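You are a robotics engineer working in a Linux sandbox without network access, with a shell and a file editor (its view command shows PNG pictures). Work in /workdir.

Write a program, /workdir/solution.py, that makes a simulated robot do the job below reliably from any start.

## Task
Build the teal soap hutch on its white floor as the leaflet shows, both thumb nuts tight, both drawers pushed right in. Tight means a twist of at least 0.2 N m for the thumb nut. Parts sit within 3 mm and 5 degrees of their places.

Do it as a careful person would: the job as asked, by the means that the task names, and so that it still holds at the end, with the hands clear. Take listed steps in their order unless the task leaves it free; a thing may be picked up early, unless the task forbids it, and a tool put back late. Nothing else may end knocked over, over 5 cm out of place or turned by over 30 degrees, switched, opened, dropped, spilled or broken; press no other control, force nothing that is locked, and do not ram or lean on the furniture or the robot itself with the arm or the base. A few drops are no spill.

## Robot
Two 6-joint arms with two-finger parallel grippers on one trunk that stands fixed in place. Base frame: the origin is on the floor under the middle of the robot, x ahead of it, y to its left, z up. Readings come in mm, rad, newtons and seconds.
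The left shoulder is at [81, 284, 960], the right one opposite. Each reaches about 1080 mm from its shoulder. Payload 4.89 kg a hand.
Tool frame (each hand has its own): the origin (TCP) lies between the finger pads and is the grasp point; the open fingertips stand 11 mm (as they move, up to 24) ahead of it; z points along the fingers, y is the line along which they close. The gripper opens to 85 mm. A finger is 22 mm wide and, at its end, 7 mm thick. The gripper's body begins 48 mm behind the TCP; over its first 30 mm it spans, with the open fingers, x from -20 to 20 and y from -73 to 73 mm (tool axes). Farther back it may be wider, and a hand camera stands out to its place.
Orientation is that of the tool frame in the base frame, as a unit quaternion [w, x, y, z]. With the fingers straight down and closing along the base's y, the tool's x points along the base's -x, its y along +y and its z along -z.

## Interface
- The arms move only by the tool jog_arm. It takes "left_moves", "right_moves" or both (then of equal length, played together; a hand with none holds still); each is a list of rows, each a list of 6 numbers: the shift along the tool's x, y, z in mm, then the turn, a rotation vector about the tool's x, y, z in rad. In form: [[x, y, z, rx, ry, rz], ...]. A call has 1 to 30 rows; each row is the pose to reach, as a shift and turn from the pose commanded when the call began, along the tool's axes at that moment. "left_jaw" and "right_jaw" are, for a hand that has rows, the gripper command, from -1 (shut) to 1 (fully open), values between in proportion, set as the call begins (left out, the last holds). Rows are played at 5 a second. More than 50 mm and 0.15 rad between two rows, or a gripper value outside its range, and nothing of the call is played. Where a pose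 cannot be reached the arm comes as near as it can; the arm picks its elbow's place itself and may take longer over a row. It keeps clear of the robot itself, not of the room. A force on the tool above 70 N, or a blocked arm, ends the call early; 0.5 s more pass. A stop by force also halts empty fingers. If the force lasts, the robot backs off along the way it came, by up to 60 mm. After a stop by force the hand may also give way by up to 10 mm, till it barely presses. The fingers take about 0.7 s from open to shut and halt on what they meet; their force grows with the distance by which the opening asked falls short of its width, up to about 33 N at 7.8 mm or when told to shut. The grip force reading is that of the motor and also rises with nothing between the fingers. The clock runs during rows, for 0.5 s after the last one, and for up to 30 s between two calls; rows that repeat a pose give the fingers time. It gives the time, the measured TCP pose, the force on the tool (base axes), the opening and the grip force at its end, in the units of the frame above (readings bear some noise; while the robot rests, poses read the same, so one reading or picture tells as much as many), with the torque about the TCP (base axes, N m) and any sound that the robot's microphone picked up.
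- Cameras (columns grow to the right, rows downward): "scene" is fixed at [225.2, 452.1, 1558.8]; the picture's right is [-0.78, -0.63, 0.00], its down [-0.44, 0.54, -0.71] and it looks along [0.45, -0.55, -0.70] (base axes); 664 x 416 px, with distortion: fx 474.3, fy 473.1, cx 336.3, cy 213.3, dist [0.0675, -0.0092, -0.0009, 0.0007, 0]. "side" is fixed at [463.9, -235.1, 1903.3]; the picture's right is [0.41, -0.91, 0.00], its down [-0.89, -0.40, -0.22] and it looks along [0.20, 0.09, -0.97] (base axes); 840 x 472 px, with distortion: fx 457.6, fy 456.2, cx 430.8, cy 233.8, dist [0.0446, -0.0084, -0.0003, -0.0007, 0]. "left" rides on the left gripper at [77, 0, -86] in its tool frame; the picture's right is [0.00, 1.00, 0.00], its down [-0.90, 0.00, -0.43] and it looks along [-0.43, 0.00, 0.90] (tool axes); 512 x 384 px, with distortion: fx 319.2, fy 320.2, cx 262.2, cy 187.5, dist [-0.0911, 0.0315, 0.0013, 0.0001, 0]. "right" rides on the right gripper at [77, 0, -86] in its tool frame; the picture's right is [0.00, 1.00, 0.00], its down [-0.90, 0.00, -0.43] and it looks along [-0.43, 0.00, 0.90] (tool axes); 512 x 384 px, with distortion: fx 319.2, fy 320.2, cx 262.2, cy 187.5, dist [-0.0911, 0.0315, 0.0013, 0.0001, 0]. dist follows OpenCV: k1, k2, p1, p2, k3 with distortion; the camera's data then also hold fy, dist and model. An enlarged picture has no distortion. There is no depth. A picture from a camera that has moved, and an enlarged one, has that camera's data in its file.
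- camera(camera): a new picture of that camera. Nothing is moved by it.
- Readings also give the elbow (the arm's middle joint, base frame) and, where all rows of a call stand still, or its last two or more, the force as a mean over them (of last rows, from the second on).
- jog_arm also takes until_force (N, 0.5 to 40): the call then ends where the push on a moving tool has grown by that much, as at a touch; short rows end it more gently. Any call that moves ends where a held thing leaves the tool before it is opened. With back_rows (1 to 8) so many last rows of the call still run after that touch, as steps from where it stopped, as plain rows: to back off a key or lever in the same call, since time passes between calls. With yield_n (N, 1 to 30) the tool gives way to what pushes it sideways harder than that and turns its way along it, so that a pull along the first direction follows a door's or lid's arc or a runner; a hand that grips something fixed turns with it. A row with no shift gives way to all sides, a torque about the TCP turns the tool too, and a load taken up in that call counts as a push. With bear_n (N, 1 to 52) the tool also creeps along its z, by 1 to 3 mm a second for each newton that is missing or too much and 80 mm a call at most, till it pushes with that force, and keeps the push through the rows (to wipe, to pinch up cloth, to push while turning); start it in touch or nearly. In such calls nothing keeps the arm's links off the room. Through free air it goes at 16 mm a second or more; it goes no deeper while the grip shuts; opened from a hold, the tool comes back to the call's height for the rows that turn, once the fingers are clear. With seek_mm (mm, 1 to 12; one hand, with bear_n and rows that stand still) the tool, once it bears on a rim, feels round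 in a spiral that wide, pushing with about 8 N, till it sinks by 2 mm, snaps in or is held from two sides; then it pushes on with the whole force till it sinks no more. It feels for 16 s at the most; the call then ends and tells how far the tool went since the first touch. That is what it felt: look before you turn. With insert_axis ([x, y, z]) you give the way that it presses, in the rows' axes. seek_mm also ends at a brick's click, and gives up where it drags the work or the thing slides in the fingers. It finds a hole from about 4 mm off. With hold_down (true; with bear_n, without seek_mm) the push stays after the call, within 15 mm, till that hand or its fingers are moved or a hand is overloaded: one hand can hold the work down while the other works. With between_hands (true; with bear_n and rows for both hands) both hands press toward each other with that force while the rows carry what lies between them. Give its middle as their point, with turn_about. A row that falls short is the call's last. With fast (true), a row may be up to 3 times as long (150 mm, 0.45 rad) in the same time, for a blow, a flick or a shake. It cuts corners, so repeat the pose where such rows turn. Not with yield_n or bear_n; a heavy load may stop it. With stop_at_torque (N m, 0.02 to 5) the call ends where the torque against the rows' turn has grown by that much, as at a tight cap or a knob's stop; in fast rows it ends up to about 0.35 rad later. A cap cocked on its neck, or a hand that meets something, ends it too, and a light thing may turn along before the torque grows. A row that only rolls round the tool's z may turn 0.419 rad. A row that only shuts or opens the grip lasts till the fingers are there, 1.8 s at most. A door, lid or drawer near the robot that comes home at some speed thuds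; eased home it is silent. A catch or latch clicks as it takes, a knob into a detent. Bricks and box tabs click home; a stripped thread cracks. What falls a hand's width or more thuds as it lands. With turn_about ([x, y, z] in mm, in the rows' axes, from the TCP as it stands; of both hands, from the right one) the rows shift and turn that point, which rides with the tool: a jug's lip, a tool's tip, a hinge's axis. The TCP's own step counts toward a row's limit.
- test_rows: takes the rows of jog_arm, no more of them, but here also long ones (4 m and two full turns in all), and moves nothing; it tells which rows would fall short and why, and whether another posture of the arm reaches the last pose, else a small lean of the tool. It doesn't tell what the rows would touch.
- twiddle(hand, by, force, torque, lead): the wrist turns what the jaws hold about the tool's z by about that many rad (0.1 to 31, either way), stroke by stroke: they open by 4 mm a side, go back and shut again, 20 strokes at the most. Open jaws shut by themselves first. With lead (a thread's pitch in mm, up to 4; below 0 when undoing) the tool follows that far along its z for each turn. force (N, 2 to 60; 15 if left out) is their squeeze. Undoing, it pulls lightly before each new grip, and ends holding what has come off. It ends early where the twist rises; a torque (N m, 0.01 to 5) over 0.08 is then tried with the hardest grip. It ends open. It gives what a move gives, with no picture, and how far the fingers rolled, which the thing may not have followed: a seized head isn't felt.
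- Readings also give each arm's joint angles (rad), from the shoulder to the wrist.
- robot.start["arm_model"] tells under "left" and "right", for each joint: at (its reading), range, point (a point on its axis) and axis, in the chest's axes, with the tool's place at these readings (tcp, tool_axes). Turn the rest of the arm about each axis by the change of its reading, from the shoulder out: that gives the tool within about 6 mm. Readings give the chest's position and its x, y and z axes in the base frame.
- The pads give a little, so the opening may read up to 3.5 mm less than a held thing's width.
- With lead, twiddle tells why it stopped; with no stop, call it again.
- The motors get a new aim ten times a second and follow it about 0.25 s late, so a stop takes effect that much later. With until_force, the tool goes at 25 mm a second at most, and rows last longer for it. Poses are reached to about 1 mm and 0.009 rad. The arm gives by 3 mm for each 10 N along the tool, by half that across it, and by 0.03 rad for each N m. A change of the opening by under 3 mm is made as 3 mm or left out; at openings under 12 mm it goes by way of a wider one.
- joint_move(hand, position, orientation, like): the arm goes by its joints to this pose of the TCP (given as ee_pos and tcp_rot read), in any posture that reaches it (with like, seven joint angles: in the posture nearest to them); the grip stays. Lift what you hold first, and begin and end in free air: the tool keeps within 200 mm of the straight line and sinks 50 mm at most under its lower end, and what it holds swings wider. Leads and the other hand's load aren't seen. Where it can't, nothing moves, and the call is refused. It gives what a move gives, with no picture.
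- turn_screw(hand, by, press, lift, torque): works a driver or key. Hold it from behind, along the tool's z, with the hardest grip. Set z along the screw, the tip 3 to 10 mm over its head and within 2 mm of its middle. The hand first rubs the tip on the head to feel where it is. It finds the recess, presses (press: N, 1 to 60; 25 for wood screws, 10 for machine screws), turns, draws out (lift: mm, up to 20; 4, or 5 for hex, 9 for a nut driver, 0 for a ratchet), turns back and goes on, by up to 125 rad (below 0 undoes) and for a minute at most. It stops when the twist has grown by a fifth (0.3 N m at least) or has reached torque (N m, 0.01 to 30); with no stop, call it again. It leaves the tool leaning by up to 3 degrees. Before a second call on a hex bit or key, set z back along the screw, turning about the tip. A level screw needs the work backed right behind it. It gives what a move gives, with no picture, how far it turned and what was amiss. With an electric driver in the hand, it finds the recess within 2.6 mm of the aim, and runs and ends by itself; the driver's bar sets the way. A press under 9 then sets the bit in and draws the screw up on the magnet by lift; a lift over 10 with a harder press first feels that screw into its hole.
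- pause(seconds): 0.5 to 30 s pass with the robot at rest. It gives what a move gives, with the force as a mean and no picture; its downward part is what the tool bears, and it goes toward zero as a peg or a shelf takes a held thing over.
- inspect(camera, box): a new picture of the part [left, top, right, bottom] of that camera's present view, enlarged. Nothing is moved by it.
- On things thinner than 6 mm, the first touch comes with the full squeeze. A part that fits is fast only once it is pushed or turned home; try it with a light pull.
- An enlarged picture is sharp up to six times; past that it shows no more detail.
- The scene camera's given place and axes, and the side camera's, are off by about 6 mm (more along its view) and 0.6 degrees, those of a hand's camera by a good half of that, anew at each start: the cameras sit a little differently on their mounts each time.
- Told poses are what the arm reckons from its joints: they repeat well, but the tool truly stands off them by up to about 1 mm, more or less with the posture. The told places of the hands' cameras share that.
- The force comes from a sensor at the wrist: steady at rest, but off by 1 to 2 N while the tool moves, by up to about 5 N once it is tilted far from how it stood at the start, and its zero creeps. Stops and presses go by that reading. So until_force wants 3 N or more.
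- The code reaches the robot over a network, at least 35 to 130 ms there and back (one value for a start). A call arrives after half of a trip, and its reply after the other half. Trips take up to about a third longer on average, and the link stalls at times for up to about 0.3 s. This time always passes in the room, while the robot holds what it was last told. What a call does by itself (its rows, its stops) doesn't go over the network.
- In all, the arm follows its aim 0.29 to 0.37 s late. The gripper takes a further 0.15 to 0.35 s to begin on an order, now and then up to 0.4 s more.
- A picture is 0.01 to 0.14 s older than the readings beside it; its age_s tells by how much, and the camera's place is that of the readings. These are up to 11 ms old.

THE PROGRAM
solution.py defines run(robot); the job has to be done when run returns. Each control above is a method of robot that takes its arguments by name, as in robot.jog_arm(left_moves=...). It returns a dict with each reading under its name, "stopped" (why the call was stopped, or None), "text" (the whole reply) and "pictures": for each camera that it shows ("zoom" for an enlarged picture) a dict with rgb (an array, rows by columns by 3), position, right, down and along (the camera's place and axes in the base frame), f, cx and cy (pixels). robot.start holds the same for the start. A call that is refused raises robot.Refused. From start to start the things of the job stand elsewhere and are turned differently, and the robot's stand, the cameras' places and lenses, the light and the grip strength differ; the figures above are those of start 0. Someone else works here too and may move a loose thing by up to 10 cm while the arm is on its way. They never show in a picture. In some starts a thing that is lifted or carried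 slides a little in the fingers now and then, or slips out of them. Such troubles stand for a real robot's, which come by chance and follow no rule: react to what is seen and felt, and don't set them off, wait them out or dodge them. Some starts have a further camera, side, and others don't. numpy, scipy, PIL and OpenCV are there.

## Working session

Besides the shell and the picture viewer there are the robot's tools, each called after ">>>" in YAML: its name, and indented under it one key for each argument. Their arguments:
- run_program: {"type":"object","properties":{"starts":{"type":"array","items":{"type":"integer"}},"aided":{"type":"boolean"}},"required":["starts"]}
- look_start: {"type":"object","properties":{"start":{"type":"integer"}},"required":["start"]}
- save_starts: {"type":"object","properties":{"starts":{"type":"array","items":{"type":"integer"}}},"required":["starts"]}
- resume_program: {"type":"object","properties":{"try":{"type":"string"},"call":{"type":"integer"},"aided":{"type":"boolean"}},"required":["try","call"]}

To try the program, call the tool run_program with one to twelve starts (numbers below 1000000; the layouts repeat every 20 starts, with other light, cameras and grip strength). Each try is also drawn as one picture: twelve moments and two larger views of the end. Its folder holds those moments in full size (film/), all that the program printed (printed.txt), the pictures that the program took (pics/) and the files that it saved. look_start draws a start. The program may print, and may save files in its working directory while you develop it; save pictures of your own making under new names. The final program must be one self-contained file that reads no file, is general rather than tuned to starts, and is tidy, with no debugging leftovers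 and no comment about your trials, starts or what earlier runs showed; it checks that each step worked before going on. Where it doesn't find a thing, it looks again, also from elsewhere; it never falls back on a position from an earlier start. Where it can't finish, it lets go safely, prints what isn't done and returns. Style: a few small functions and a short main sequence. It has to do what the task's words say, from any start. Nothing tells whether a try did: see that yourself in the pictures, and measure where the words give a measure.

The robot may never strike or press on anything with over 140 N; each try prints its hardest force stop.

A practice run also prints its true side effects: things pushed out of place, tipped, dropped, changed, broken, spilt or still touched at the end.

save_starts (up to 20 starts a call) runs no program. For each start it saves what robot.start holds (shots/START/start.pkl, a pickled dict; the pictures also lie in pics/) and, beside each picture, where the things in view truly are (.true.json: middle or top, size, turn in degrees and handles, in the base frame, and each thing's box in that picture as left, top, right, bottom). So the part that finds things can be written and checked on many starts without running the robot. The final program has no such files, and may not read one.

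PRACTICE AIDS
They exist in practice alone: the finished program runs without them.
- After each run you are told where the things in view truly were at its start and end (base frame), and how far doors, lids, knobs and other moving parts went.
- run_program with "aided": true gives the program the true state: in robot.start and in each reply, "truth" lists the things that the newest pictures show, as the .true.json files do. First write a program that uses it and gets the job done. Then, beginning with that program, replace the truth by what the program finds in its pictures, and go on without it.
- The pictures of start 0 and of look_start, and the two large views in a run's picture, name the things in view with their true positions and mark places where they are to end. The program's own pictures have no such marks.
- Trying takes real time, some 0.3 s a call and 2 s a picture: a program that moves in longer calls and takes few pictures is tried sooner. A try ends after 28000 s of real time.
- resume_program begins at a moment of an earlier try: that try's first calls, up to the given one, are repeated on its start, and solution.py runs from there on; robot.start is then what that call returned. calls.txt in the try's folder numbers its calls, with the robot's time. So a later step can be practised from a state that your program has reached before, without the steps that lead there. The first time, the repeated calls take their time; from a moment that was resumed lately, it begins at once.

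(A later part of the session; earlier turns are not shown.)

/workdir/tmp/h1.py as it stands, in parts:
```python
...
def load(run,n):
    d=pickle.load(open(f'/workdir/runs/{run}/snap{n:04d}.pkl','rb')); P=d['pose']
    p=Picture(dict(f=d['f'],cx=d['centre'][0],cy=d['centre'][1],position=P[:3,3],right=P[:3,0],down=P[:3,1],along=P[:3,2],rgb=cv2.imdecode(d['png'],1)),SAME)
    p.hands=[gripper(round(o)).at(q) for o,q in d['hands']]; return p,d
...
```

>>> run_program:
  starts: [260,261,262,263,264,265,266,267,268,269,270,271]

```text
start 260: the program ran to its end; ended at 1445 s after 607 calls; force stops 0; side effects: none; picture: runs/034_start260/film.png
truly, at the start (base frame, mm): hutch dowel middle [650.0, 279.0, 762.0], turned -90.0 degrees; hutch dowel middle [650.0, 243.0, 762.0], turned -90.0 degrees; hutch dowel middle [650.0, 207.0, 762.0], turned -90.0 degrees; hutch dowel middle [650.0, 171.0, 762.0], turned -90.0 degrees; left cheek middle [830.0, 216.0, 840.0], turned -90.0 degrees; right cheek middle [830.0, 154.0, 840.0], turned -90.0 degrees; back panel middle [835.0, 285.0, 826.0], turned 0.0 degrees; divided shelf middle [920.0, -450.0, 761.0], turned -101.0 degrees; token drawer middle [712.0, -385.0, 765.0], turned -87.0 degrees; token drawer middle [731.0, -624.0, 765.0], turned -2.0 degrees; gallery rod middle [845.0, 85.0, 769.0], turned 0.0 degrees; hutch roof middle [669.0, -139.0, 761.0], turned -91.0 degrees; thumb nut middle [684.0, 69.0, 748.0], turned -171.0 degrees; thumb nut middle [703.0, 152.0, 748.0], turned 168.0 degrees
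truly, at the end (base frame, mm): hutch dowel middle [795.0, 5.0, 763.0], turned -134.0 degrees; hutch dowel middle [891.0, 5.0, 763.0], turned -132.0 degrees; hutch dowel middle [795.0, -264.0, 764.0], turned -76.0 degrees; hutch dowel middle [890.0, -265.0, 763.0], turned -74.0 degrees; left cheek middle [850.0, 1.0, 853.0], turned -91.0 degrees; right cheek middle [851.0, -261.0, 853.0], turned -91.0 degrees; back panel middle [925.0, -131.0, 839.0], turned 90.0 degrees; divided shelf middle [844.0, -130.0, 839.0], turned -90.0 degrees; token drawer middle [836.0, -64.0, 783.0], turned -90.0 degrees; token drawer middle [836.0, -196.0, 783.0], turned -90.0 degrees; gallery rod middle [791.0, -131.0, 850.0], turned 90.0 degrees; hutch roof middle [898.0, -130.0, 944.0], turned -90.0 degrees; thumb nut middle [886.0, -265.0, 946.0], turned -125.0 degrees; thumb nut middle [885.0, 4.0, 946.0], turned 148.0 degrees
The thumb nut is tight: it took 0.42 N m.
The thumb nut is tight: it took 0.46 N m.

start 261: the program ran to its end; ended at 1432 s after 589 calls; force stops 0; side effects: none; picture: runs/034_start261/film.png
truly, at the start (base frame, mm): hutch dowel middle [650.0, 279.0, 762.0], turned -90.0 degrees; hutch dowel middle [650.0, 243.0, 762.0], turned -90.0 degrees; hutch dowel middle [650.0, 207.0, 762.0], turned -90.0 degrees; hutch dowel middle [650.0, 171.0, 762.0], turned -90.0 degrees; left cheek middle [830.0, 216.0, 840.0], turned -90.0 degrees; right cheek middle [830.0, 154.0, 840.0], turned -90.0 degrees; back panel middle [835.0, 285.0, 826.0], turned 0.0 degrees; divided shelf middle [910.0, -439.0, 761.0], turned -95.0 degrees; token drawer middle [702.0, -388.0, 765.0], turned -91.0 degrees; token drawer middle [701.0,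 -631.0, 765.0], turned -151.0 degrees; gallery rod middle [845.0, 85.0, 769.0], turned 0.0 degrees; hutch roof middle [670.0, -143.0, 761.0], turned -89.0 degrees; thumb nut middle [640.0, 78.0, 748.0], turned -66.0 degrees; thumb nut middle [696.0, 147.0, 748.0], turned 134.0 degrees; hutch floor middle [850.0, -130.0, 755.0], turned -90.0 degrees
truly, at the end (base frame, mm): hutch dowel middle [795.0, 5.0, 763.0], turned -113.0 degrees; hutch dowel middle [890.0, 4.0, 763.0], turned -148.0 degrees; hutch dowel middle [795.0, -264.0, 764.0], turned -42.0 degrees; hutch dowel middle [890.0, -265.0, 763.0], turned -72.0 degrees; left cheek middle [850.0, 1.0, 853.0], turned -91.0 degrees; right cheek middle [850.0, -261.0, 853.0], turned -91.0 degrees; back panel middle [924.0, -131.0, 839.0], turned 90.0 degrees; divided shelf middle [843.0, -130.0, 839.0], turned -90.0 degrees; token drawer middle [835.0, -64.0, 783.0], turned -90.0 degrees; token drawer middle [836.0, -196.0, 783.0], turned -90.0 degrees; gallery rod middle [790.0, -131.0, 850.0], turned 90.0 degrees; hutch roof middle [897.0, -130.0, 944.0], turned -90.0 degrees; thumb nut middle [885.0, -265.0, 946.0], turned -115.0 degrees; thumb nut middle [885.0, 4.0, 946.0], turned 116.0 degrees
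The thumb nut is tight: it took 0.43 N m.
The thumb nut is tight: it took 0.48 N m.

start 262: the program ran to its end; ended at 678 s after 254 calls; force stops 0; side effects: none; picture: runs/034_start262/film.png
truly, at the start (base frame, mm): hutch dowel middle [650.0, 329.0, 762.0], turned -90.0 degrees; hutch dowel middle [650.0, 293.0, 762.0], turned -90.0 degrees; hutch dowel middle [650.0, 257.0, 762.0], turned -90.0 degrees; hutch dowel middle [650.0, 221.0, 762.0], turned -90.0 degrees; left cheek middle [830.0, 266.0, 840.0], turned -90.0 degrees; right cheek middle [830.0, 204.0, 840.0], turned -90.0 degrees; back panel middle [835.0, 335.0, 826.0], turned 0.0 degrees; divided shelf middle [908.0, -386.0, 761.0], turned 94.0 degrees; token drawer middle [712.0, -328.0, 765.0], turned -93.0 degrees; token drawer middle [690.0, -512.0, 765.0], turned -22.0 degrees; gallery rod middle [845.0, 135.0, 769.0], turned 0.0 degrees; hutch roof middle [685.0, -83.0, 761.0], turned -89.0 degrees; thumb nut middle [634.0, 114.0, 748.0], turned -106.0 degrees; thumb nut middle [709.0, 238.0, 748.0], turned 13.0 degrees; hutch floor middle [850.0, -80.0, 755.0], turned -90.0 degrees
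truly, at the end (base frame, mm): hutch dowel middle [796.0, 55.0, 763.0], turned -99.0 degrees; hutch dowel middle [891.0, 55.0, 763.0], turned 168.0 degrees; hutch dowel middle [795.0, -215.0, 762.0], turned -90.0 degrees; hutch dowel middle [890.0, -215.0, 763.0], turned -171.0 degrees; left cheek middle [851.0, 51.0, 853.0], turned -90.0 degrees; right cheek middle [849.0, -211.0, 853.0], turned -90.0 degrees; back panel middle [1016.0, -38.0, 753.0], turned -103.0 degrees; divided shelf middle [908.0, -386.0, 761.0], turned 94.0 degrees; token drawer middle [712.0, -328.0, 765.0], turned -93.0 degrees; token drawer middle [690.0, -512.0, 765.0], turned -22.0 degrees; gallery rod middle [845.0, 135.0, 769.0], turned 0.0 degrees; hutch roof middle [685.0, -83.0, 761.0], turned -89.0 degrees; thumb nut middle [634.0, 114.0, 748.0], turned -106.0 degrees; thumb nut middle [709.0, 238.0, 748.0], turned 13.0 degrees
Trying again: the back panel is stuck in its grooves.
Stopped: the back panel was not found again. Not done: back panel, shelf, rod, roof, thumb nut, thumb nut, drawer, drawer

start 263: the program ran to its end; ended at 1379 s after 560 calls; force stops 0; side effects: none; picture: runs/034_start263/film.png
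truly, at the start (base frame, mm): hutch dowel middle [650.0, 329.0, 762.0], turned -90.0 degrees; hutch dowel middle [650.0, 293.0, 762.0], turned -90.0 degrees; hutch dowel middle [650.0, 257.0, 762.0], turned -90.0 degrees; hutch dowel middle [650.0, 221.0, 762.0], turned -90.0 degrees; left cheek middle [830.0, 266.0, 840.0], turned -90.0 degrees; right cheek middle [830.0, 204.0, 840.0], turned -90.0 degrees; back panel middle [835.0, 335.0, 826.0], turned 0.0 degrees; divided shelf middle [902.0, -423.0, 761.0], turned -90.0 degrees; token drawer middle [711.0, -325.0, 765.0], turned -90.0 degrees; token drawer middle [703.0, -494.0, 765.0], turned 73.0 degrees; gallery rod middle [845.0, 135.0, 769.0], turned 0.0 degrees; hutch roof middle [682.0, -87.0, 761.0], turned -96.0 degrees; thumb nut middle [646.0, 101.0, 748.0], turned -92.0 degrees; thumb nut middle [696.0, 205.0, 748.0], turned -141.0 degrees; hutch floor middle [850.0, -80.0, 755.0], turned -90.0 degrees; soap hutch leaflet middle [1104.0, -432.0, 873.0], turned -92.0 degrees
truly, at the end (base frame, mm): hutch dowel middle [794.0, 56.0, 764.0], turned -93.0 degrees; hutch dowel middle [889.0, 55.0, 763.0], turned 174.0 degrees; hutch dowel middle [794.0, -214.0, 763.0], turned -73.0 degrees; hutch dowel middle [889.0, -214.0, 763.0], turned -79.0 degrees; left cheek middle [849.0, 52.0, 853.0], turned -90.0 degrees; right cheek middle [849.0, -210.0, 853.0], turned -90.0 degrees; back panel middle [923.0, -79.0, 839.0], turned -90.0 degrees; divided shelf middle [843.0, -79.0, 839.0], turned -90.0 degrees; token drawer middle [835.0, -14.0, 783.0], turned -90.0 degrees; token drawer middle [835.0, -146.0, 783.0], turned -90.0 degrees; gallery rod middle [789.0, -81.0, 850.0], turned -90.0 degrees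; hutch roof middle [897.0, -80.0, 944.0], turned -90.0 degrees; thumb nut middle [884.0, -214.0, 946.0], turned -45.0 degrees; thumb nut middle [884.0, 56.0, 946.0], turned -145.0 degrees
The thumb nut is tight: it took 0.36 N m.
The thumb nut is tight: it took 0.44 N m.

start 264: the program ran to its end; ended at 1614 s after 670 calls; force stops 0; side effects: none; picture: runs/034_start264/film.png
truly, at the start (base frame, mm): hutch dowel middle [650.0, 279.0, 762.0], turned -90.0 degrees; hutch dowel middle [650.0, 243.0, 762.0], turned -90.0 degrees; hutch dowel middle [650.0, 207.0, 762.0], turned -90.0 degrees; hutch dowel middle [650.0, 171.0, 762.0], turned -90.0 degrees; left cheek middle [830.0, 216.0, 840.0], turned -90.0 degrees; right cheek middle [830.0, 154.0, 840.0], turned -90.0 degrees; back panel middle [835.0, 285.0, 826.0], turned 0.0 degrees; divided shelf middle [904.0, -456.0, 761.0], turned -89.0 degrees; token drawer middle [724.0, -388.0, 765.0], turned -89.0 degrees; token drawer middle [703.0, -582.0, 765.0], turned -53.0 degrees; gallery rod middle [845.0, 85.0, 769.0], turned 0.0 degrees; hutch roof middle [674.0, -123.0, 761.0], turned -95.0 degrees; thumb nut middle [631.0, 82.0, 748.0], turned -122.0 degrees; thumb nut middle [699.0, 187.0, 748.0], turned 77.0 degrees; hutch floor middle [850.0, -130.0, 755.0], turned -90.0 degrees
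truly, at the end (base frame, mm): hutch dowel middle [796.0, 5.0, 763.0], turned -126.0 degrees; hutch dowel middle [891.0, 4.0, 763.0], turned -160.0 degrees; hutch dowel middle [795.0, -264.0, 764.0], turned -71.0 degrees; hutch dowel middle [890.0, -266.0, 763.0], turned -100.0 degrees; left cheek middle [851.0, 1.0, 853.0], turned -90.0 degrees; right cheek middle [851.0, -261.0, 853.0], turned -91.0 degrees; back panel middle [925.0, -132.0, 839.0], turned 90.0 degrees; divided shelf middle [844.0, -130.0, 839.0], turned -90.0 degrees; token drawer middle [837.0, -64.0, 783.0], turned -90.0 degrees; token drawer middle [837.0, -195.0, 783.0], turned -90.0 degrees; gallery rod middle [791.0, -131.0, 850.0], turned 90.0 degrees; hutch roof middle [898.0, -130.0, 944.0], turned -90.0 degrees; thumb nut middle [886.0, -266.0, 946.0], turned -159.0 degrees; thumb nut middle [886.0, 4.0, 946.0], turned 57.0 degrees
The thumb nut is tight: it took 0.46 N m.
The thumb nut is tight: it took 0.45 N m.
Trying again: the fingers missed the drawer.

start 265: the program ran to its end; ended at 1721 s after 709 calls; force stops 0; side effects: none; picture: runs/034_start265/film.png
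truly, at the start (base frame, mm): hutch dowel middle [650.0, 129.0, 762.0], turned -90.0 degrees; hutch dowel middle [650.0, 93.0, 762.0], turned -90.0 degrees; hutch dowel middle [650.0, 57.0, 762.0], turned -90.0 degrees; hutch dowel middle [650.0, 21.0, 762.0], turned -90.0 degrees; left cheek middle [830.0, 66.0, 840.0], turned -90.0 degrees; right cheek middle [830.0, 4.0, 840.0], turned -90.0 degrees; back panel middle [835.0, 135.0, 826.0], turned 0.0 degrees; divided shelf middle [905.0, -605.0, 761.0], turned -90.0 degrees; token drawer middle [699.0, -548.0, 765.0], turned -91.0 degrees; token drawer middle [711.0, -755.0, 765.0], turned -33.0 degrees; gallery rod middle [845.0, -65.0, 769.0], turned 0.0 degrees; hutch roof middle [696.0, -259.0, 761.0], turned -91.0 degrees; thumb nut middle [632.0, -55.0, 748.0], turned 66.0 degrees; thumb nut middle [696.0, -11.0, 748.0], turned 9.0 degrees; hutch floor middle [850.0, -280.0, 755.0], turned -90.0 degrees
truly, at the end (base frame, mm): hutch dowel middle [795.0, -144.0, 764.0], turned -68.0 degrees; hutch dowel middle [890.0, -146.0, 763.0], turned -143.0 degrees; hutch dowel middle [794.0, -415.0, 763.0], turned -95.0 degrees; hutch dowel middle [889.0, -415.0, 763.0], turned -101.0 degrees; left cheek middle [850.0, -149.0, 853.0], turned -91.0 degrees; right cheek middle [849.0, -411.0, 853.0], turned -90.0 degrees; back panel middle [924.0, -281.0, 839.0], turned 90.0 degrees; divided shelf middle [842.0, -281.0, 839.0], turned -90.0 degrees; token drawer middle [835.0, -214.0, 783.0], turned -90.0 degrees; token drawer middle [835.0, -345.0, 783.0], turned -90.0 degrees; gallery rod middle [789.0, -281.0, 850.0], turned 90.0 degrees; hutch roof middle [897.0, -280.0, 944.0], turned -90.0 degrees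; thumb nut middle [884.0, -415.0, 946.0], turned -48.0 degrees; thumb nut middle [885.0, -146.0, 946.0], turned 57.0 degrees
Trying again: the fingers missed the roof.
The thumb nut is tight: it took 0.32 N m.
The thumb nut is tight: it took 0.27 N m.

start 266: the program ran to its end; ended at 736 s after 285 calls; force stops 0; side effects: none; picture: runs/034_start266/film.png
truly, at the start (base frame, mm): hutch dowel middle [650.0, 329.0, 762.0], turned -90.0 degrees; hutch dowel middle [650.0, 293.0, 762.0], turned -90.0 degrees; hutch dowel middle [650.0, 257.0, 762.0], turned -90.0 degrees; hutch dowel middle [650.0, 221.0, 762.0], turned -90.0 degrees; left cheek middle [830.0, 266.0, 840.0], turned -90.0 degrees; right cheek middle [830.0, 204.0, 840.0], turned -90.0 degrees; back panel middle [835.0, 335.0, 826.0], turned 0.0 degrees; divided shelf middle [891.0, -376.0, 761.0], turned -91.0 degrees; token drawer middle [711.0, -325.0, 765.0], turned -90.0 degrees; token drawer middle [701.0, -510.0, 765.0], turned -175.0 degrees; gallery rod middle [845.0, 135.0, 769.0], turned 0.0 degrees; hutch roof middle [707.0, -94.0, 761.0], turned -90.0 degrees; thumb nut middle [631.0, 70.0, 748.0], turned -77.0 degrees; thumb nut middle [638.0, 121.0, 748.0], turned 119.0 degrees; hutch floor middle [850.0, -80.0, 755.0], turned -90.0 degrees
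truly, at the end (base frame, mm): hutch dowel middle [795.0, 54.0, 763.0], turned -115.0 degrees; hutch dowel middle [890.0, 55.0, 763.0], turned 170.0 degrees; hutch dowel middle [795.0, -215.0, 763.0], turned -93.0 degrees; hutch dowel middle [890.0, -215.0, 763.0], turned 176.0 degrees; left cheek middle [850.0, 51.0, 853.0], turned -89.0 degrees; right cheek middle [850.0, -211.0, 853.0], turned -90.0 degrees; back panel middle [1009.0, -91.0, 754.0], turned -69.0 degrees; divided shelf middle [891.0, -376.0, 761.0], turned -91.0 degrees; token drawer middle [711.0, -325.0, 765.0], turned -90.0 degrees; token drawer middle [701.0, -510.0, 765.0], turned -175.0 degrees; gallery rod middle [845.0, 135.0, 769.0], turned 0.0 degrees; hutch roof middle [673.0, -105.0, 761.0], turned -90.0 degrees; thumb nut middle [631.0, 70.0, 748.0], turned -77.0 degrees; thumb nut middle [638.0, 121.0, 748.0], turned 119.0 degrees
Trying again: the back panel is stuck in its grooves.
Stopped: the back panel was not found again. Not done: back panel, shelf, rod, roof, thumb nut, thumb nut, drawer, drawer

start 267: the program ran to its end; ended at 1693 s after 636 calls; force stops 0; side effects: none; picture: runs/034_start267/film.png
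truly, at the start (base frame, mm): hutch dowel middle [650.0, 129.0, 762.0], turned -90.0 degrees; hutch dowel middle [650.0, 93.0, 762.0], turned -90.0 degrees; hutch dowel middle [650.0, 57.0, 762.0], turned -90.0 degrees; hutch dowel middle [650.0, 21.0, 762.0], turned -90.0 degrees; left cheek middle [830.0, 66.0, 840.0], turned -90.0 degrees; right cheek middle [830.0, 4.0, 840.0], turned -90.0 degrees; back panel middle [835.0, 135.0, 826.0], turned 0.0 degrees; divided shelf middle [911.0, -619.0, 761.0], turned -90.0 degrees; token drawer middle [711.0, -541.0, 765.0], turned -95.0 degrees; token drawer middle [724.0, -765.0, 765.0], turned 177.0 degrees; gallery rod middle [845.0, -65.0, 769.0], turned 0.0 degrees; hutch roof middle [679.0, -239.0, 761.0], turned 95.0 degrees; thumb nut middle [646.0, -47.0, 748.0], turned 47.0 degrees; thumb nut middle [710.0, 11.0, 748.0], turned 12.0 degrees
truly, at the end (base frame, mm): hutch dowel middle [795.0, -145.0, 763.0], turned 5.0 degrees; hutch dowel middle [890.0, -146.0, 763.0], turned -174.0 degrees; hutch dowel middle [795.0, -415.0, 763.0], turned -116.0 degrees; hutch dowel middle [890.0, -415.0, 763.0], turned -83.0 degrees; left cheek middle [850.0, -150.0, 853.0], turned -90.0 degrees; right cheek middle [851.0, -411.0, 853.0], turned -90.0 degrees; back panel middle [925.0, -280.0, 839.0], turned 90.0 degrees; divided shelf middle [844.0, -281.0, 839.0], turned -90.0 degrees; token drawer middle [836.0, -214.0, 783.0], turned -90.0 degrees; token drawer middle [836.0, -346.0, 783.0], turned -90.0 degrees; gallery rod middle [791.0, -282.0, 850.0], turned 90.0 degrees; hutch roof middle [899.0, -280.0, 944.0], turned -90.0 degrees; thumb nut middle [886.0, -415.0, 946.0], turned -75.0 degrees; thumb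 nut middle [885.0, -146.0, 946.0], turned 66.0 degrees
Trying again: the fingers missed the shelf.
Trying again: the shelf slipped out of the fingers.
The thumb nut is tight: it took 0.46 N m.
Trying again: the thumb nut slipped out of the fingers.
The thumb nut is tight: it took 0.44 N m.

start 268: the program ran to its end; ended at 1830 s after 828 calls; force stops 0; side effects: none; picture: runs/034_start268/film.png
truly, at the start (base frame, mm): hutch dowel middle [650.0, 329.0, 762.0], turned -90.0 degrees; hutch dowel middle [650.0, 293.0, 762.0], turned -90.0 degrees; hutch dowel middle [650.0, 257.0, 762.0], turned -90.0 degrees; hutch dowel middle [650.0, 221.0, 762.0], turned -90.0 degrees; left cheek middle [830.0, 266.0, 840.0], turned -90.0 degrees; right cheek middle [830.0, 204.0, 840.0], turned -90.0 degrees; back panel middle [835.0, 335.0, 826.0], turned 0.0 degrees; divided shelf middle [916.0, -433.0, 761.0], turned -88.0 degrees; token drawer middle [713.0, -320.0, 765.0], turned -92.0 degrees; token drawer middle [701.0, -502.0, 765.0], turned -64.0 degrees; gallery rod middle [845.0, 135.0, 769.0], turned 0.0 degrees; hutch roof middle [685.0, -73.0, 761.0], turned -90.0 degrees; thumb nut middle [633.0, 143.0, 748.0], turned -110.0 degrees; thumb nut middle [703.0, 216.0, 748.0], turned 178.0 degrees; hutch floor middle [850.0, -80.0, 755.0], turned -90.0 degrees
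truly, at the end (base frame, mm): hutch dowel middle [795.0, 55.0, 762.0], turned -78.0 degrees; hutch dowel middle [890.0, 54.0, 762.0], turned -176.0 degrees; hutch dowel middle [795.0, -215.0, 763.0], turned 67.0 degrees; hutch dowel middle [890.0, -215.0, 763.0], turned -47.0 degrees; left cheek middle [850.0, 51.0, 853.0], turned -90.0 degrees; right cheek middle [850.0, -211.0, 853.0], turned -90.0 degrees; back panel middle [924.0, -80.0, 839.0], turned -90.0 degrees; divided shelf middle [843.0, -81.0, 839.0], turned -90.0 degrees; token drawer middle [835.0, -15.0, 783.0], turned -90.0 degrees; token drawer middle [836.0, -146.0, 783.0], turned -90.0 degrees; gallery rod middle [790.0, -82.0, 850.0], turned -90.0 degrees; hutch roof middle [898.0, -80.0, 944.0], turned -90.0 degrees; thumb nut middle [885.0, -215.0, 946.0], turned -157.0 degrees; thumb nut middle [885.0, 54.0, 946.0], turned 157.0 degrees
Trying again: the roof slipped out of the fingers.
The thumb nut is tight: it took 0.31 N m.
Trying again: the thumb nut does not go in.
The thumb nut is tight: it took 0.40 N m.

start 269: the program ran to its end; ended at 1639 s after 680 calls; force stops 0; side effects: none; picture: runs/034_start269/film.png
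truly, at the start (base frame, mm): hutch dowel middle [650.0, 279.0, 762.0], turned -90.0 degrees; hutch dowel middle [650.0, 243.0, 762.0], turned -90.0 degrees; hutch dowel middle [650.0, 207.0, 762.0], turned -90.0 degrees; hutch dowel middle [650.0, 171.0, 762.0], turned -90.0 degrees; left cheek middle [830.0, 216.0, 840.0], turned -90.0 degrees; right cheek middle [830.0, 154.0, 840.0], turned -90.0 degrees; back panel middle [835.0, 285.0, 826.0], turned 0.0 degrees; divided shelf middle [918.0, -485.0, 761.0], turned -93.0 degrees; token drawer middle [720.0, -367.0, 765.0], turned -94.0 degrees; token drawer middle [718.0, -584.0, 765.0], turned -144.0 degrees; gallery rod middle [845.0, 85.0, 769.0], turned 0.0 degrees; hutch roof middle [696.0, -134.0, 761.0], turned -88.0 degrees; thumb nut middle [646.0, 52.0, 748.0], turned 1.0 degrees; thumb nut middle [694.0, 135.0, 748.0], turned 148.0 degrees; hutch floor middle [850.0, -130.0, 755.0], turned -90.0 degrees
truly, at the end (base frame, mm): hutch dowel middle [794.0, 5.0, 762.0], turned -96.0 degrees; hutch dowel middle [889.0, 5.0, 763.0], turned -167.0 degrees; hutch dowel middle [794.0, -264.0, 763.0], turned -68.0 degrees; hutch dowel middle [889.0, -265.0, 763.0], turned -100.0 degrees; left cheek middle [849.0, 1.0, 853.0], turned -90.0 degrees; right cheek middle [849.0, -261.0, 853.0], turned -90.0 degrees; back panel middle [923.0, -130.0, 839.0], turned 90.0 degrees; divided shelf middle [841.0, -130.0, 839.0], turned -90.0 degrees; token drawer middle [835.0, -64.0, 783.0], turned -90.0 degrees; token drawer middle [835.0, -196.0, 783.0], turned -90.0 degrees; gallery rod middle [789.0, -131.0, 850.0], turned 90.0 degrees; hutch roof middle [896.0, -130.0, 944.0], turned -90.0 degrees; thumb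 nut middle [884.0, -265.0, 946.0], turned -46.0 degrees; thumb nut middle [884.0, 5.0, 946.0], turned 139.0 degrees
Trying again: the fingers missed the roof.
The thumb nut is tight: it took 0.46 N m.
The thumb nut is tight: it took 0.41 N m.

start 270: the program ran to its end; ended at 644 s after 246 calls; force stops 0; side effects: none; picture: runs/034_start270/film.png
truly, at the start (base frame, mm): hutch dowel middle [650.0, 329.0, 762.0], turned -90.0 degrees; hutch dowel middle [650.0, 293.0, 762.0], turned -90.0 degrees; hutch dowel middle [650.0, 257.0, 762.0], turned -90.0 degrees; hutch dowel middle [650.0, 221.0, 762.0], turned -90.0 degrees; left cheek middle [830.0, 266.0, 840.0], turned -90.0 degrees; right cheek middle [830.0, 204.0, 840.0], turned -90.0 degrees; back panel middle [835.0, 335.0, 826.0], turned 0.0 degrees; divided shelf middle [902.0, -386.0, 761.0], turned -93.0 degrees; token drawer middle [711.0, -323.0, 765.0], turned -94.0 degrees; token drawer middle [700.0, -510.0, 765.0], turned -61.0 degrees; gallery rod middle [845.0, 135.0, 769.0], turned 0.0 degrees; hutch roof middle [664.0, -81.0, 761.0], turned -92.0 degrees; thumb nut middle [645.0, 128.0, 748.0], turned -64.0 degrees; thumb nut middle [708.0, 219.0, 748.0], turned 157.0 degrees
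truly, at the end (base frame, mm): hutch dowel middle [794.0, 55.0, 764.0], turned -119.0 degrees; hutch dowel middle [889.0, 55.0, 764.0], turned 158.0 degrees; hutch dowel middle [794.0, -217.0, 765.0], turned 113.0 degrees; hutch dowel middle [889.0, -218.0, 766.0], turned -158.0 degrees; left cheek middle [848.0, 51.0, 853.0], turned -90.0 degrees; right cheek middle [848.0, -238.0, 853.0], turned -90.0 degrees; back panel middle [965.0, -88.0, 788.0], turned -89.0 degrees; divided shelf middle [902.0, -386.0, 761.0], turned -93.0 degrees; token drawer middle [711.0, -323.0, 765.0], turned -94.0 degrees; token drawer middle [700.0, -510.0, 765.0], turned -61.0 degrees; gallery rod middle [845.0, 135.0, 769.0], turned 0.0 degrees; hutch roof middle [664.0, -81.0, 761.0], turned -92.0 degrees; thumb nut middle [645.0, 128.0, 748.0], turned -64.0 degrees; thumb nut middle [708.0, 219.0, 748.0], turned 157.0 degrees
Trying again: the back panel is stuck in its grooves.
Stopped: the back panel was not found again. Not done: back panel, shelf, rod, roof, thumb nut, thumb nut, drawer, drawer

start 271: the program ran to its end; ended at 143 s after 44 calls; force stops 0; side effects: none; picture: runs/034_start271/film.png
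truly, at the start (base frame, mm): hutch dowel middle [650.0, 329.0, 762.0], turned -90.0 degrees; hutch dowel middle [650.0, 293.0, 762.0], turned -90.0 degrees; hutch dowel middle [650.0, 257.0, 762.0], turned -90.0 degrees; hutch dowel middle [650.0, 221.0, 762.0], turned -90.0 degrees; left cheek middle [830.0, 266.0, 840.0], turned -90.0 degrees; right cheek middle [830.0, 204.0, 840.0], turned -90.0 degrees; back panel middle [835.0, 335.0, 826.0], turned 0.0 degrees; divided shelf middle [908.0, -396.0, 761.0], turned -88.0 degrees; token drawer middle [719.0, -326.0, 765.0], turned -96.0 degrees; token drawer middle [681.0, -542.0, 765.0], turned -96.0 degrees; gallery rod middle [845.0, 135.0, 769.0], turned 0.0 degrees; hutch roof middle [657.0, -85.0, 761.0], turned -91.0 degrees; thumb nut middle [645.0, 156.0, 748.0], turned 133.0 degrees; thumb nut middle [609.0, 223.0, 748.0], turned 116.0 degrees; hutch floor middle [850.0, -80.0, 755.0], turned -90.0 degrees
truly, at the end (base frame, mm): hutch dowel middle [650.0, 329.0, 762.0], turned -90.0 degrees; hutch dowel middle [650.0, 293.0, 762.0], turned -90.0 degrees; hutch dowel middle [650.0, 257.0, 762.0], turned -90.0 degrees; hutch dowel middle [650.0, 221.0, 762.0], turned -90.0 degrees; left cheek middle [830.0, 266.0, 840.0], turned -90.0 degrees; right cheek middle [830.0, 204.0, 840.0], turned -90.0 degrees; back panel middle [835.0, 335.0, 826.0], turned 0.0 degrees; divided shelf middle [908.0, -396.0, 761.0], turned -88.0 degrees; token drawer middle [719.0, -326.0, 765.0], turned -96.0 degrees; token drawer middle [681.0, -542.0, 765.0], turned -96.0 degrees; gallery rod middle [845.0, 135.0, 769.0], turned 0.0 degrees; hutch roof middle [657.0, -85.0, 761.0], turned -91.0 degrees; thumb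 nut middle [645.0, 156.0, 748.0], turned 133.0 degrees; thumb nut middle [609.0, 223.0, 748.0], turned 116.0 degrees
Stopped: the thumb nut was not found. Not done: dowel, dowel, dowel, dowel, right cheek, left cheek, back panel, shelf, rod, roof, thumb nut, thumb nut, drawer, drawer
```

```bash
cd /workdir; for s in 262 266 270; do echo $s; ls runs/034_start$s/pics | grep png | tr '\n' ' ' | sed 's/_zoom//g;s/.png//g' | tail -c 330; echo; done; sed -n '180,215p' runs/034_start262/calls.txt | tr '\n' ';'; ls runs/034_start262 runs/034_start262/film
```

```text
262
1 026 028 031 033 036 045 046 049 050 052 061 062 066 075 076 078 079 082 090 091 097 105 106 108 109 111 119 120 124 132 133 135 136 138 146 147 151 159 160 162 163 165 173 174 177 185 186 188 189 191 199 200 204 211 212 215 216 218 227 228 240 241 247 248 251 252 256 257 260 261 264 266 268 270 273 275 277 279 282 283 286 287 
266
1 065 074 075 077 078 080 089 090 094 102 103 105 106 109 117 118 123 131 132 134 135 137 145 146 150 157 159 161 162 164 172 173 176 184 185 187 188 191 198 199 203 210 211 213 214 217 224 225 229 236 237 239 240 243 252 253 264 265 272 273 276 277 281 282 285 286 289 291 293 295 298 300 302 304 306 308 310 312 316 317 320 321 
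270
9 013 016 019 021 026 028 031 033 036 045 046 048 049 052 060 061 065 075 076 078 079 082 090 091 096 104 105 107 108 110 118 119 123 131 132 134 135 137 145 146 150 158 159 161 162 164 172 173 176 184 185 187 188 190 198 199 203 210 211 214 215 217 226 227 239 240 246 247 250 251 255 256 259 260 263 265 267 270 274 275 278 279 
180 439.0 s jog_arm;181 439.1 s inspect;182 439.2 s inspect;183 442.1 s jog_arm;184 442.2 s inspect;185 442.2 s inspect;186 446.0 s jog_arm;187 446.1 s inspect;188 448.3 s jog_arm;189 450.6 s jog_arm;190 452.6 s jog_arm;191 454.0 s jog_arm;192 455.8 s jog_arm;193 457.9 s jog_arm;194 459.9 s jog_arm;195 461.3 s jog_arm;196 461.4 s inspect;197 461.4 s inspect;198 468.5 s jog_arm;199 472.7 s jog_arm;200 474.5 s jog_arm;201 476.3 s jog_arm;202 482.4 s jog_arm;203 487.0 s jog_arm;204 490.8 s jog_arm;205 492.9 s jog_arm;206 498.0 s jog_arm;207 498.1 s inspect;208 498.1 s inspect;209 505.4 s jog_arm;210 507.4 s jog_arm;211 510.0 s jog_arm;212 514.2 s jog_arm;213 516.3 s jog_arm;214 516.4 s inspect;215 516.5 s inspect;runs/034_start262:
calls.txt
film
film.png
pics
printed.txt
solution.py

runs/034_start262/film:
00_0s.png
01_45s.png
02_71s.png
03_124s.png
04_147s.png
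05_188s.png
06_232s.png
07_297s.png
08_355s.png
09_418s.png
10_556s.png
11_678s.png
```

View /workdir/runs/034_start262/film.png

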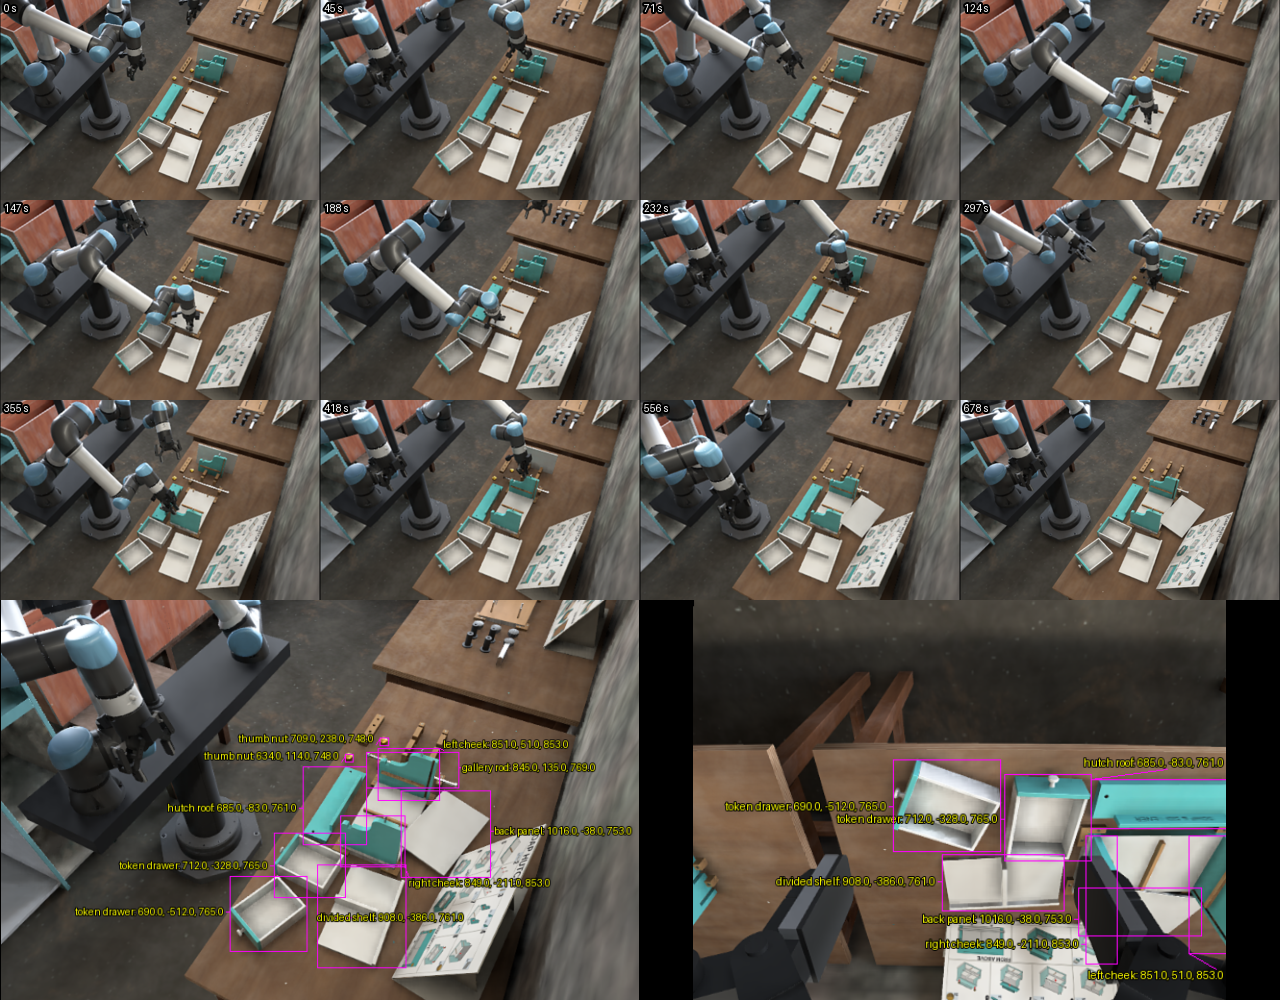

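```bash
cd /workdir; python - <<'E'
import cv2,numpy as np,glob
rows=[]
for s,ns in ((262,(227,228,240,241)),(266,(252,253,264,265)),(270,(226,227,239,240))):
    ims=[cv2.imread(glob.glob(f'runs/034_start{s}/pics/{n:03d}_*.png')[0])[::-1,::-1] for n in ns]
    rows.append(np.hstack([cv2.resize(i,(480,360),interpolation=cv2.INTER_AREA) for i in ims]))
cv2.imwrite('tmp/m1.png',np.vstack(rows))
E
ls runs/034_start262/pics | sed -n '/^227/,/^241/p'; cat runs/034_start262/pics/227*.json | head -c 900
```

```text
227_zoom.json
227_zoom.png
228_zoom.json
228_zoom.png
240_zoom.json
240_zoom.png
241_zoom.json
{"position": [860.5, 61.8, 1079.3], "right": [0.9327, 0.0004, 0.3608], "down": [-0.3274, -0.4191, 0.8468], "along": [0.1515, -0.908, -0.3907], "f": 298.8, "cx": 262.3, "cy": 188.2, "age_s": 0.022}
```

View /workdir/tmp/m1.png

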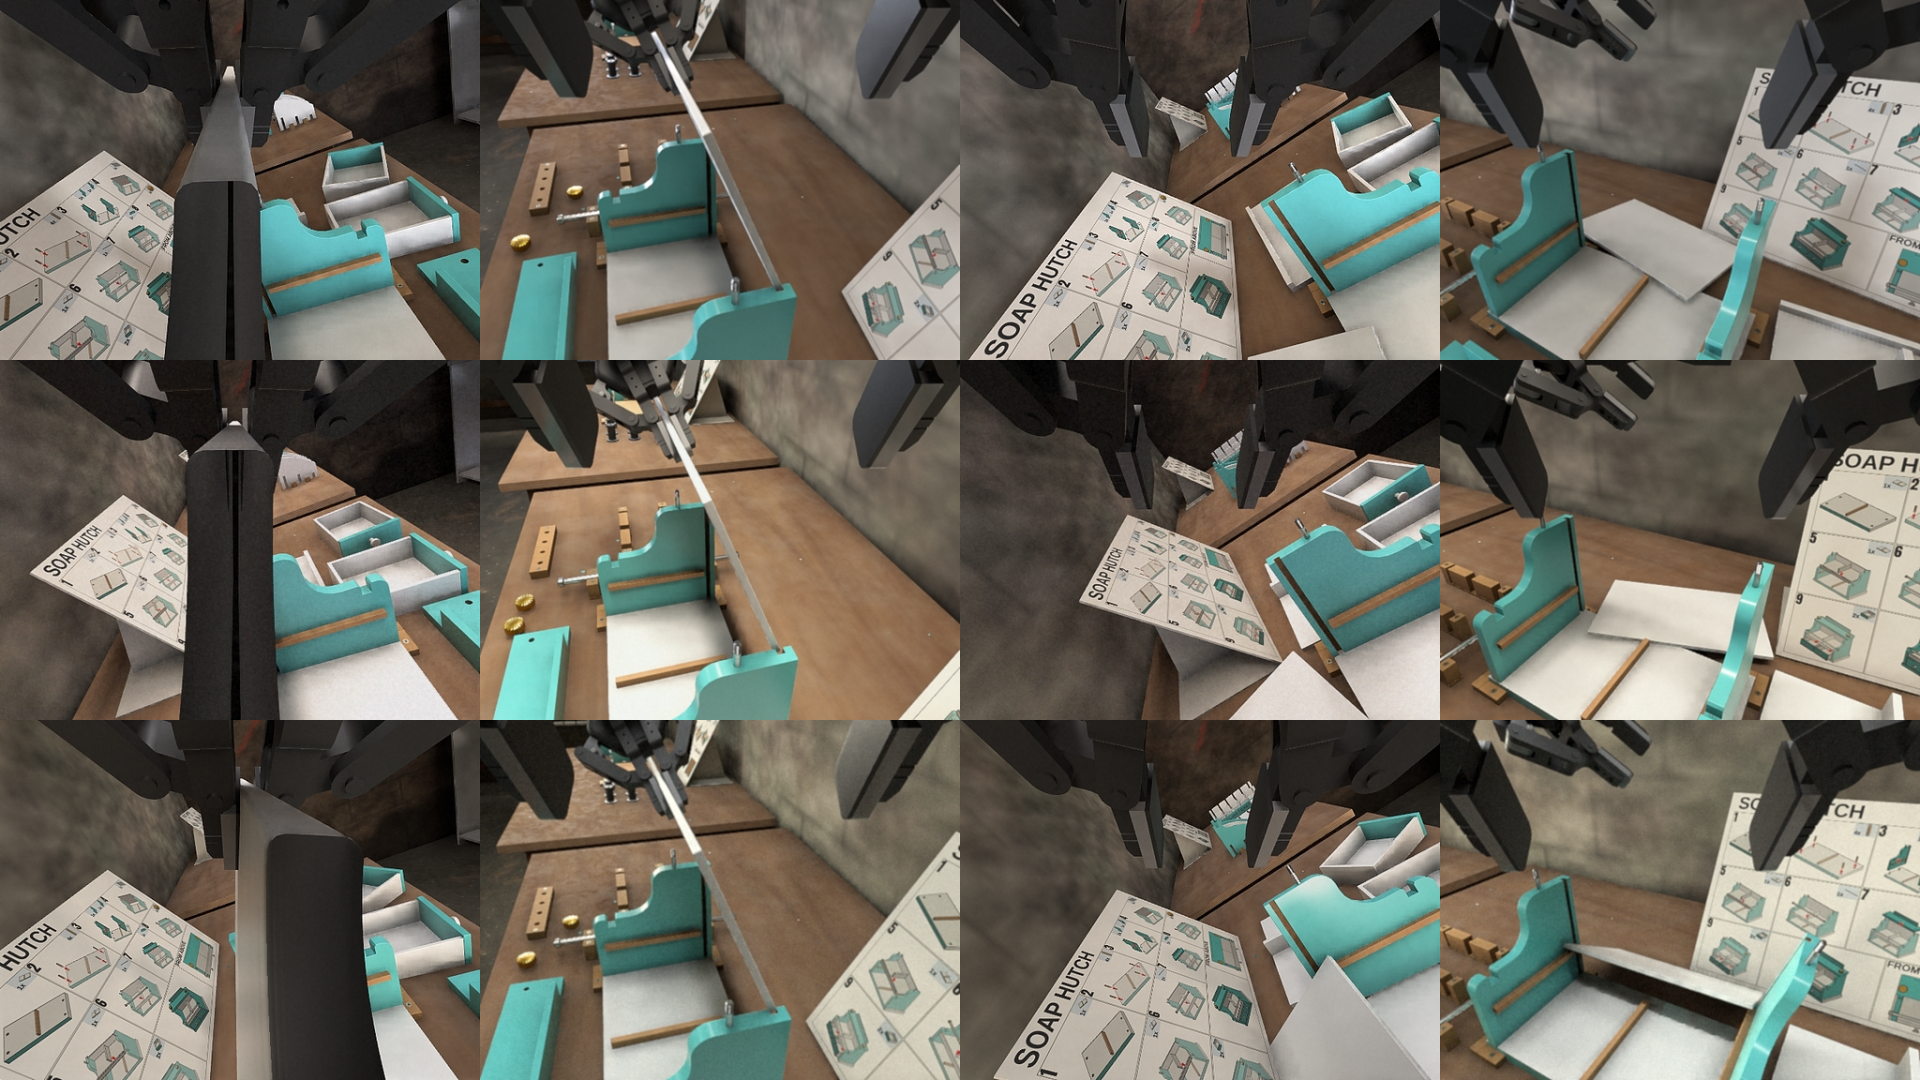

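```bash
cd /workdir; python - <<'E'
import cv2,numpy as np,glob,json,re
# find the feet_in picture pair of each run: last pair before the long run of jogs in the panel step
F={260:-130,261:-130,262:-80,263:-80,264:-130,265:-280,266:-80,267:-280,268:-80,269:-130,270:-80}
for s in F:
    out=[]
    for f in sorted(glob.glob(f'runs/034_start{s}/pics/*_zoom.json')):
        n=int(f.split('/')[-1].split('_')[0]); d=json.load(open(f))
        if 195<n<330 and d['position'][2]>1020 and d['position'][0]>790 and abs(d['position'][1]-F[s])<200: out.append((n,[round(v) for v in d['position']]))
    print(s,sorted(out)[:9])
E
git -C /workdir status 2>/dev/null | head -2; diff <(sed -n '/^def panel_ways/,/^def roof_ways/p' runs/030_start*/solution.py | head -30) <(sed -n '/^def panel_ways/,/^def roof_ways/p' solution.py); ls runs | grep 030
```

```text
260 [(212, [878, -302, 1093]), (215, [893, -301, 1067]), (227, [890, -300, 1048]), (318, [883, -108, 1115]), (321, [898, -107, 1087])]
261 [(212, [875, -300, 1096]), (215, [892, -301, 1066]), (227, [889, -299, 1049]), (308, [880, -108, 1115]), (311, [896, -107, 1088]), (322, [896, -126, 1091])]
262 [(211, [856, 61, 1120]), (215, [863, 61, 1088]), (227, [860, 62, 1079]), (240, [912, 61, 1093])]
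263 [(209, [848, 61, 1115]), (213, [866, 60, 1087]), (225, [862, 61, 1077]), (238, [911, 60, 1090]), (241, [893, 85, 1115]), (307, [878, -54, 1116]), (310, [889, -54, 1090]), (320, [889, -72, 1093])]
264 [(214, [877, -300, 1094]), (217, [893, -299, 1067]), (229, [890, -297, 1048]), (315, [882, -108, 1114]), (318, [899, -107, 1086]), (328, [898, -126, 1090])]
265 [(214, [843, -286, 1218]), (217, [860, -288, 1190]), (230, [857, -290, 1176]), (241, [846, -288, 1219]), (245, [860, -284, 1192]), (257, [856, -286, 1177]), (269, [845, -284, 1219]), (272, [861, -281, 1192]), (284, [858, -281, 1178])]
266 [(236, [849, 60, 1117]), (239, [868, 62, 1088]), (252, [863, 64, 1077]), (264, [911, 63, 1090])]
267 [(213, [843, -284, 1218]), (216, [859, -281, 1195]), (229, [857, -283, 1182]), (241, [923, -313, 1054])]
268 [(210, [850, 63, 1116]), (214, [865, 63, 1090]), (226, [861, 63, 1080]), (239, [911, 62, 1094]), (242, [893, 89, 1119])]
269 [(211, [879, -295, 1094]), (214, [894, -296, 1066]), (227, [890, -295, 1048])]
270 [(210, [851, 61, 1116]), (214, [866, 62, 1088]), (226, [863, 63, 1077]), (239, [913, 61, 1090])]
6,8c6,8
<         sideways = (-2, -2, -2, -2, 2, 2, 1.5, 0)
<         left = ((2, 7), (2, -2), (-3.5, -2), (-1, -3.5), (-1, -3.5), (-1, -3.5), (-1.5, -3.5), (-1.5, -4))
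<         right = ((2, 13), (2, 4.5), (2, 4.5), (2, 4), (2, 4), (2, -2), (-4, -2), (-1.5, -4))
---
>         sideways = (-2.5, -2.5, -2.5, -2.5, 2.5, 3, 3.5, 2.5)
>         left = ((2, 7), (2, -2), (-3.5, -2), (-1, -3.5), (-1, -3.5), (-1, -3.5), (-1.5, -3.5), (-1.5, -3.5))
>         right = ((2, 13), (2, 4.5), (2, 4.5), (2, 4), (2, 4), (2, -2.5), (-4, -3), (-1.5, -4.5))
23,30d22
< def panel_ways(grip):
<     """The panel is set into the mouths of its grooves leaning, one corner after the other, and drawn against their
<     front walls. An arm that is too short to hold it upright then pushes it upright with loosened fingers, and the
<     other hand lets it down."""
<     def leaning(lean):
<         sideways = (-2, -2, -2, -2, 2, 2, 1.5, 0)
<         left = ((2, 7), (2, -2), (-3.5, -2), (-1, -3.5), (-1, -3.5), (-1, -3.5), (-1.5, -3.5), (-1.5, -4))
<         right = ((2, 13), (2, 4.5), (2, 4.5), (2, 4), (2, 4), (2, -2), (-4, -2), (-1.5, -4))
030_start202
030_start205
030_start207
030_start212
030_start214
030_start216
```

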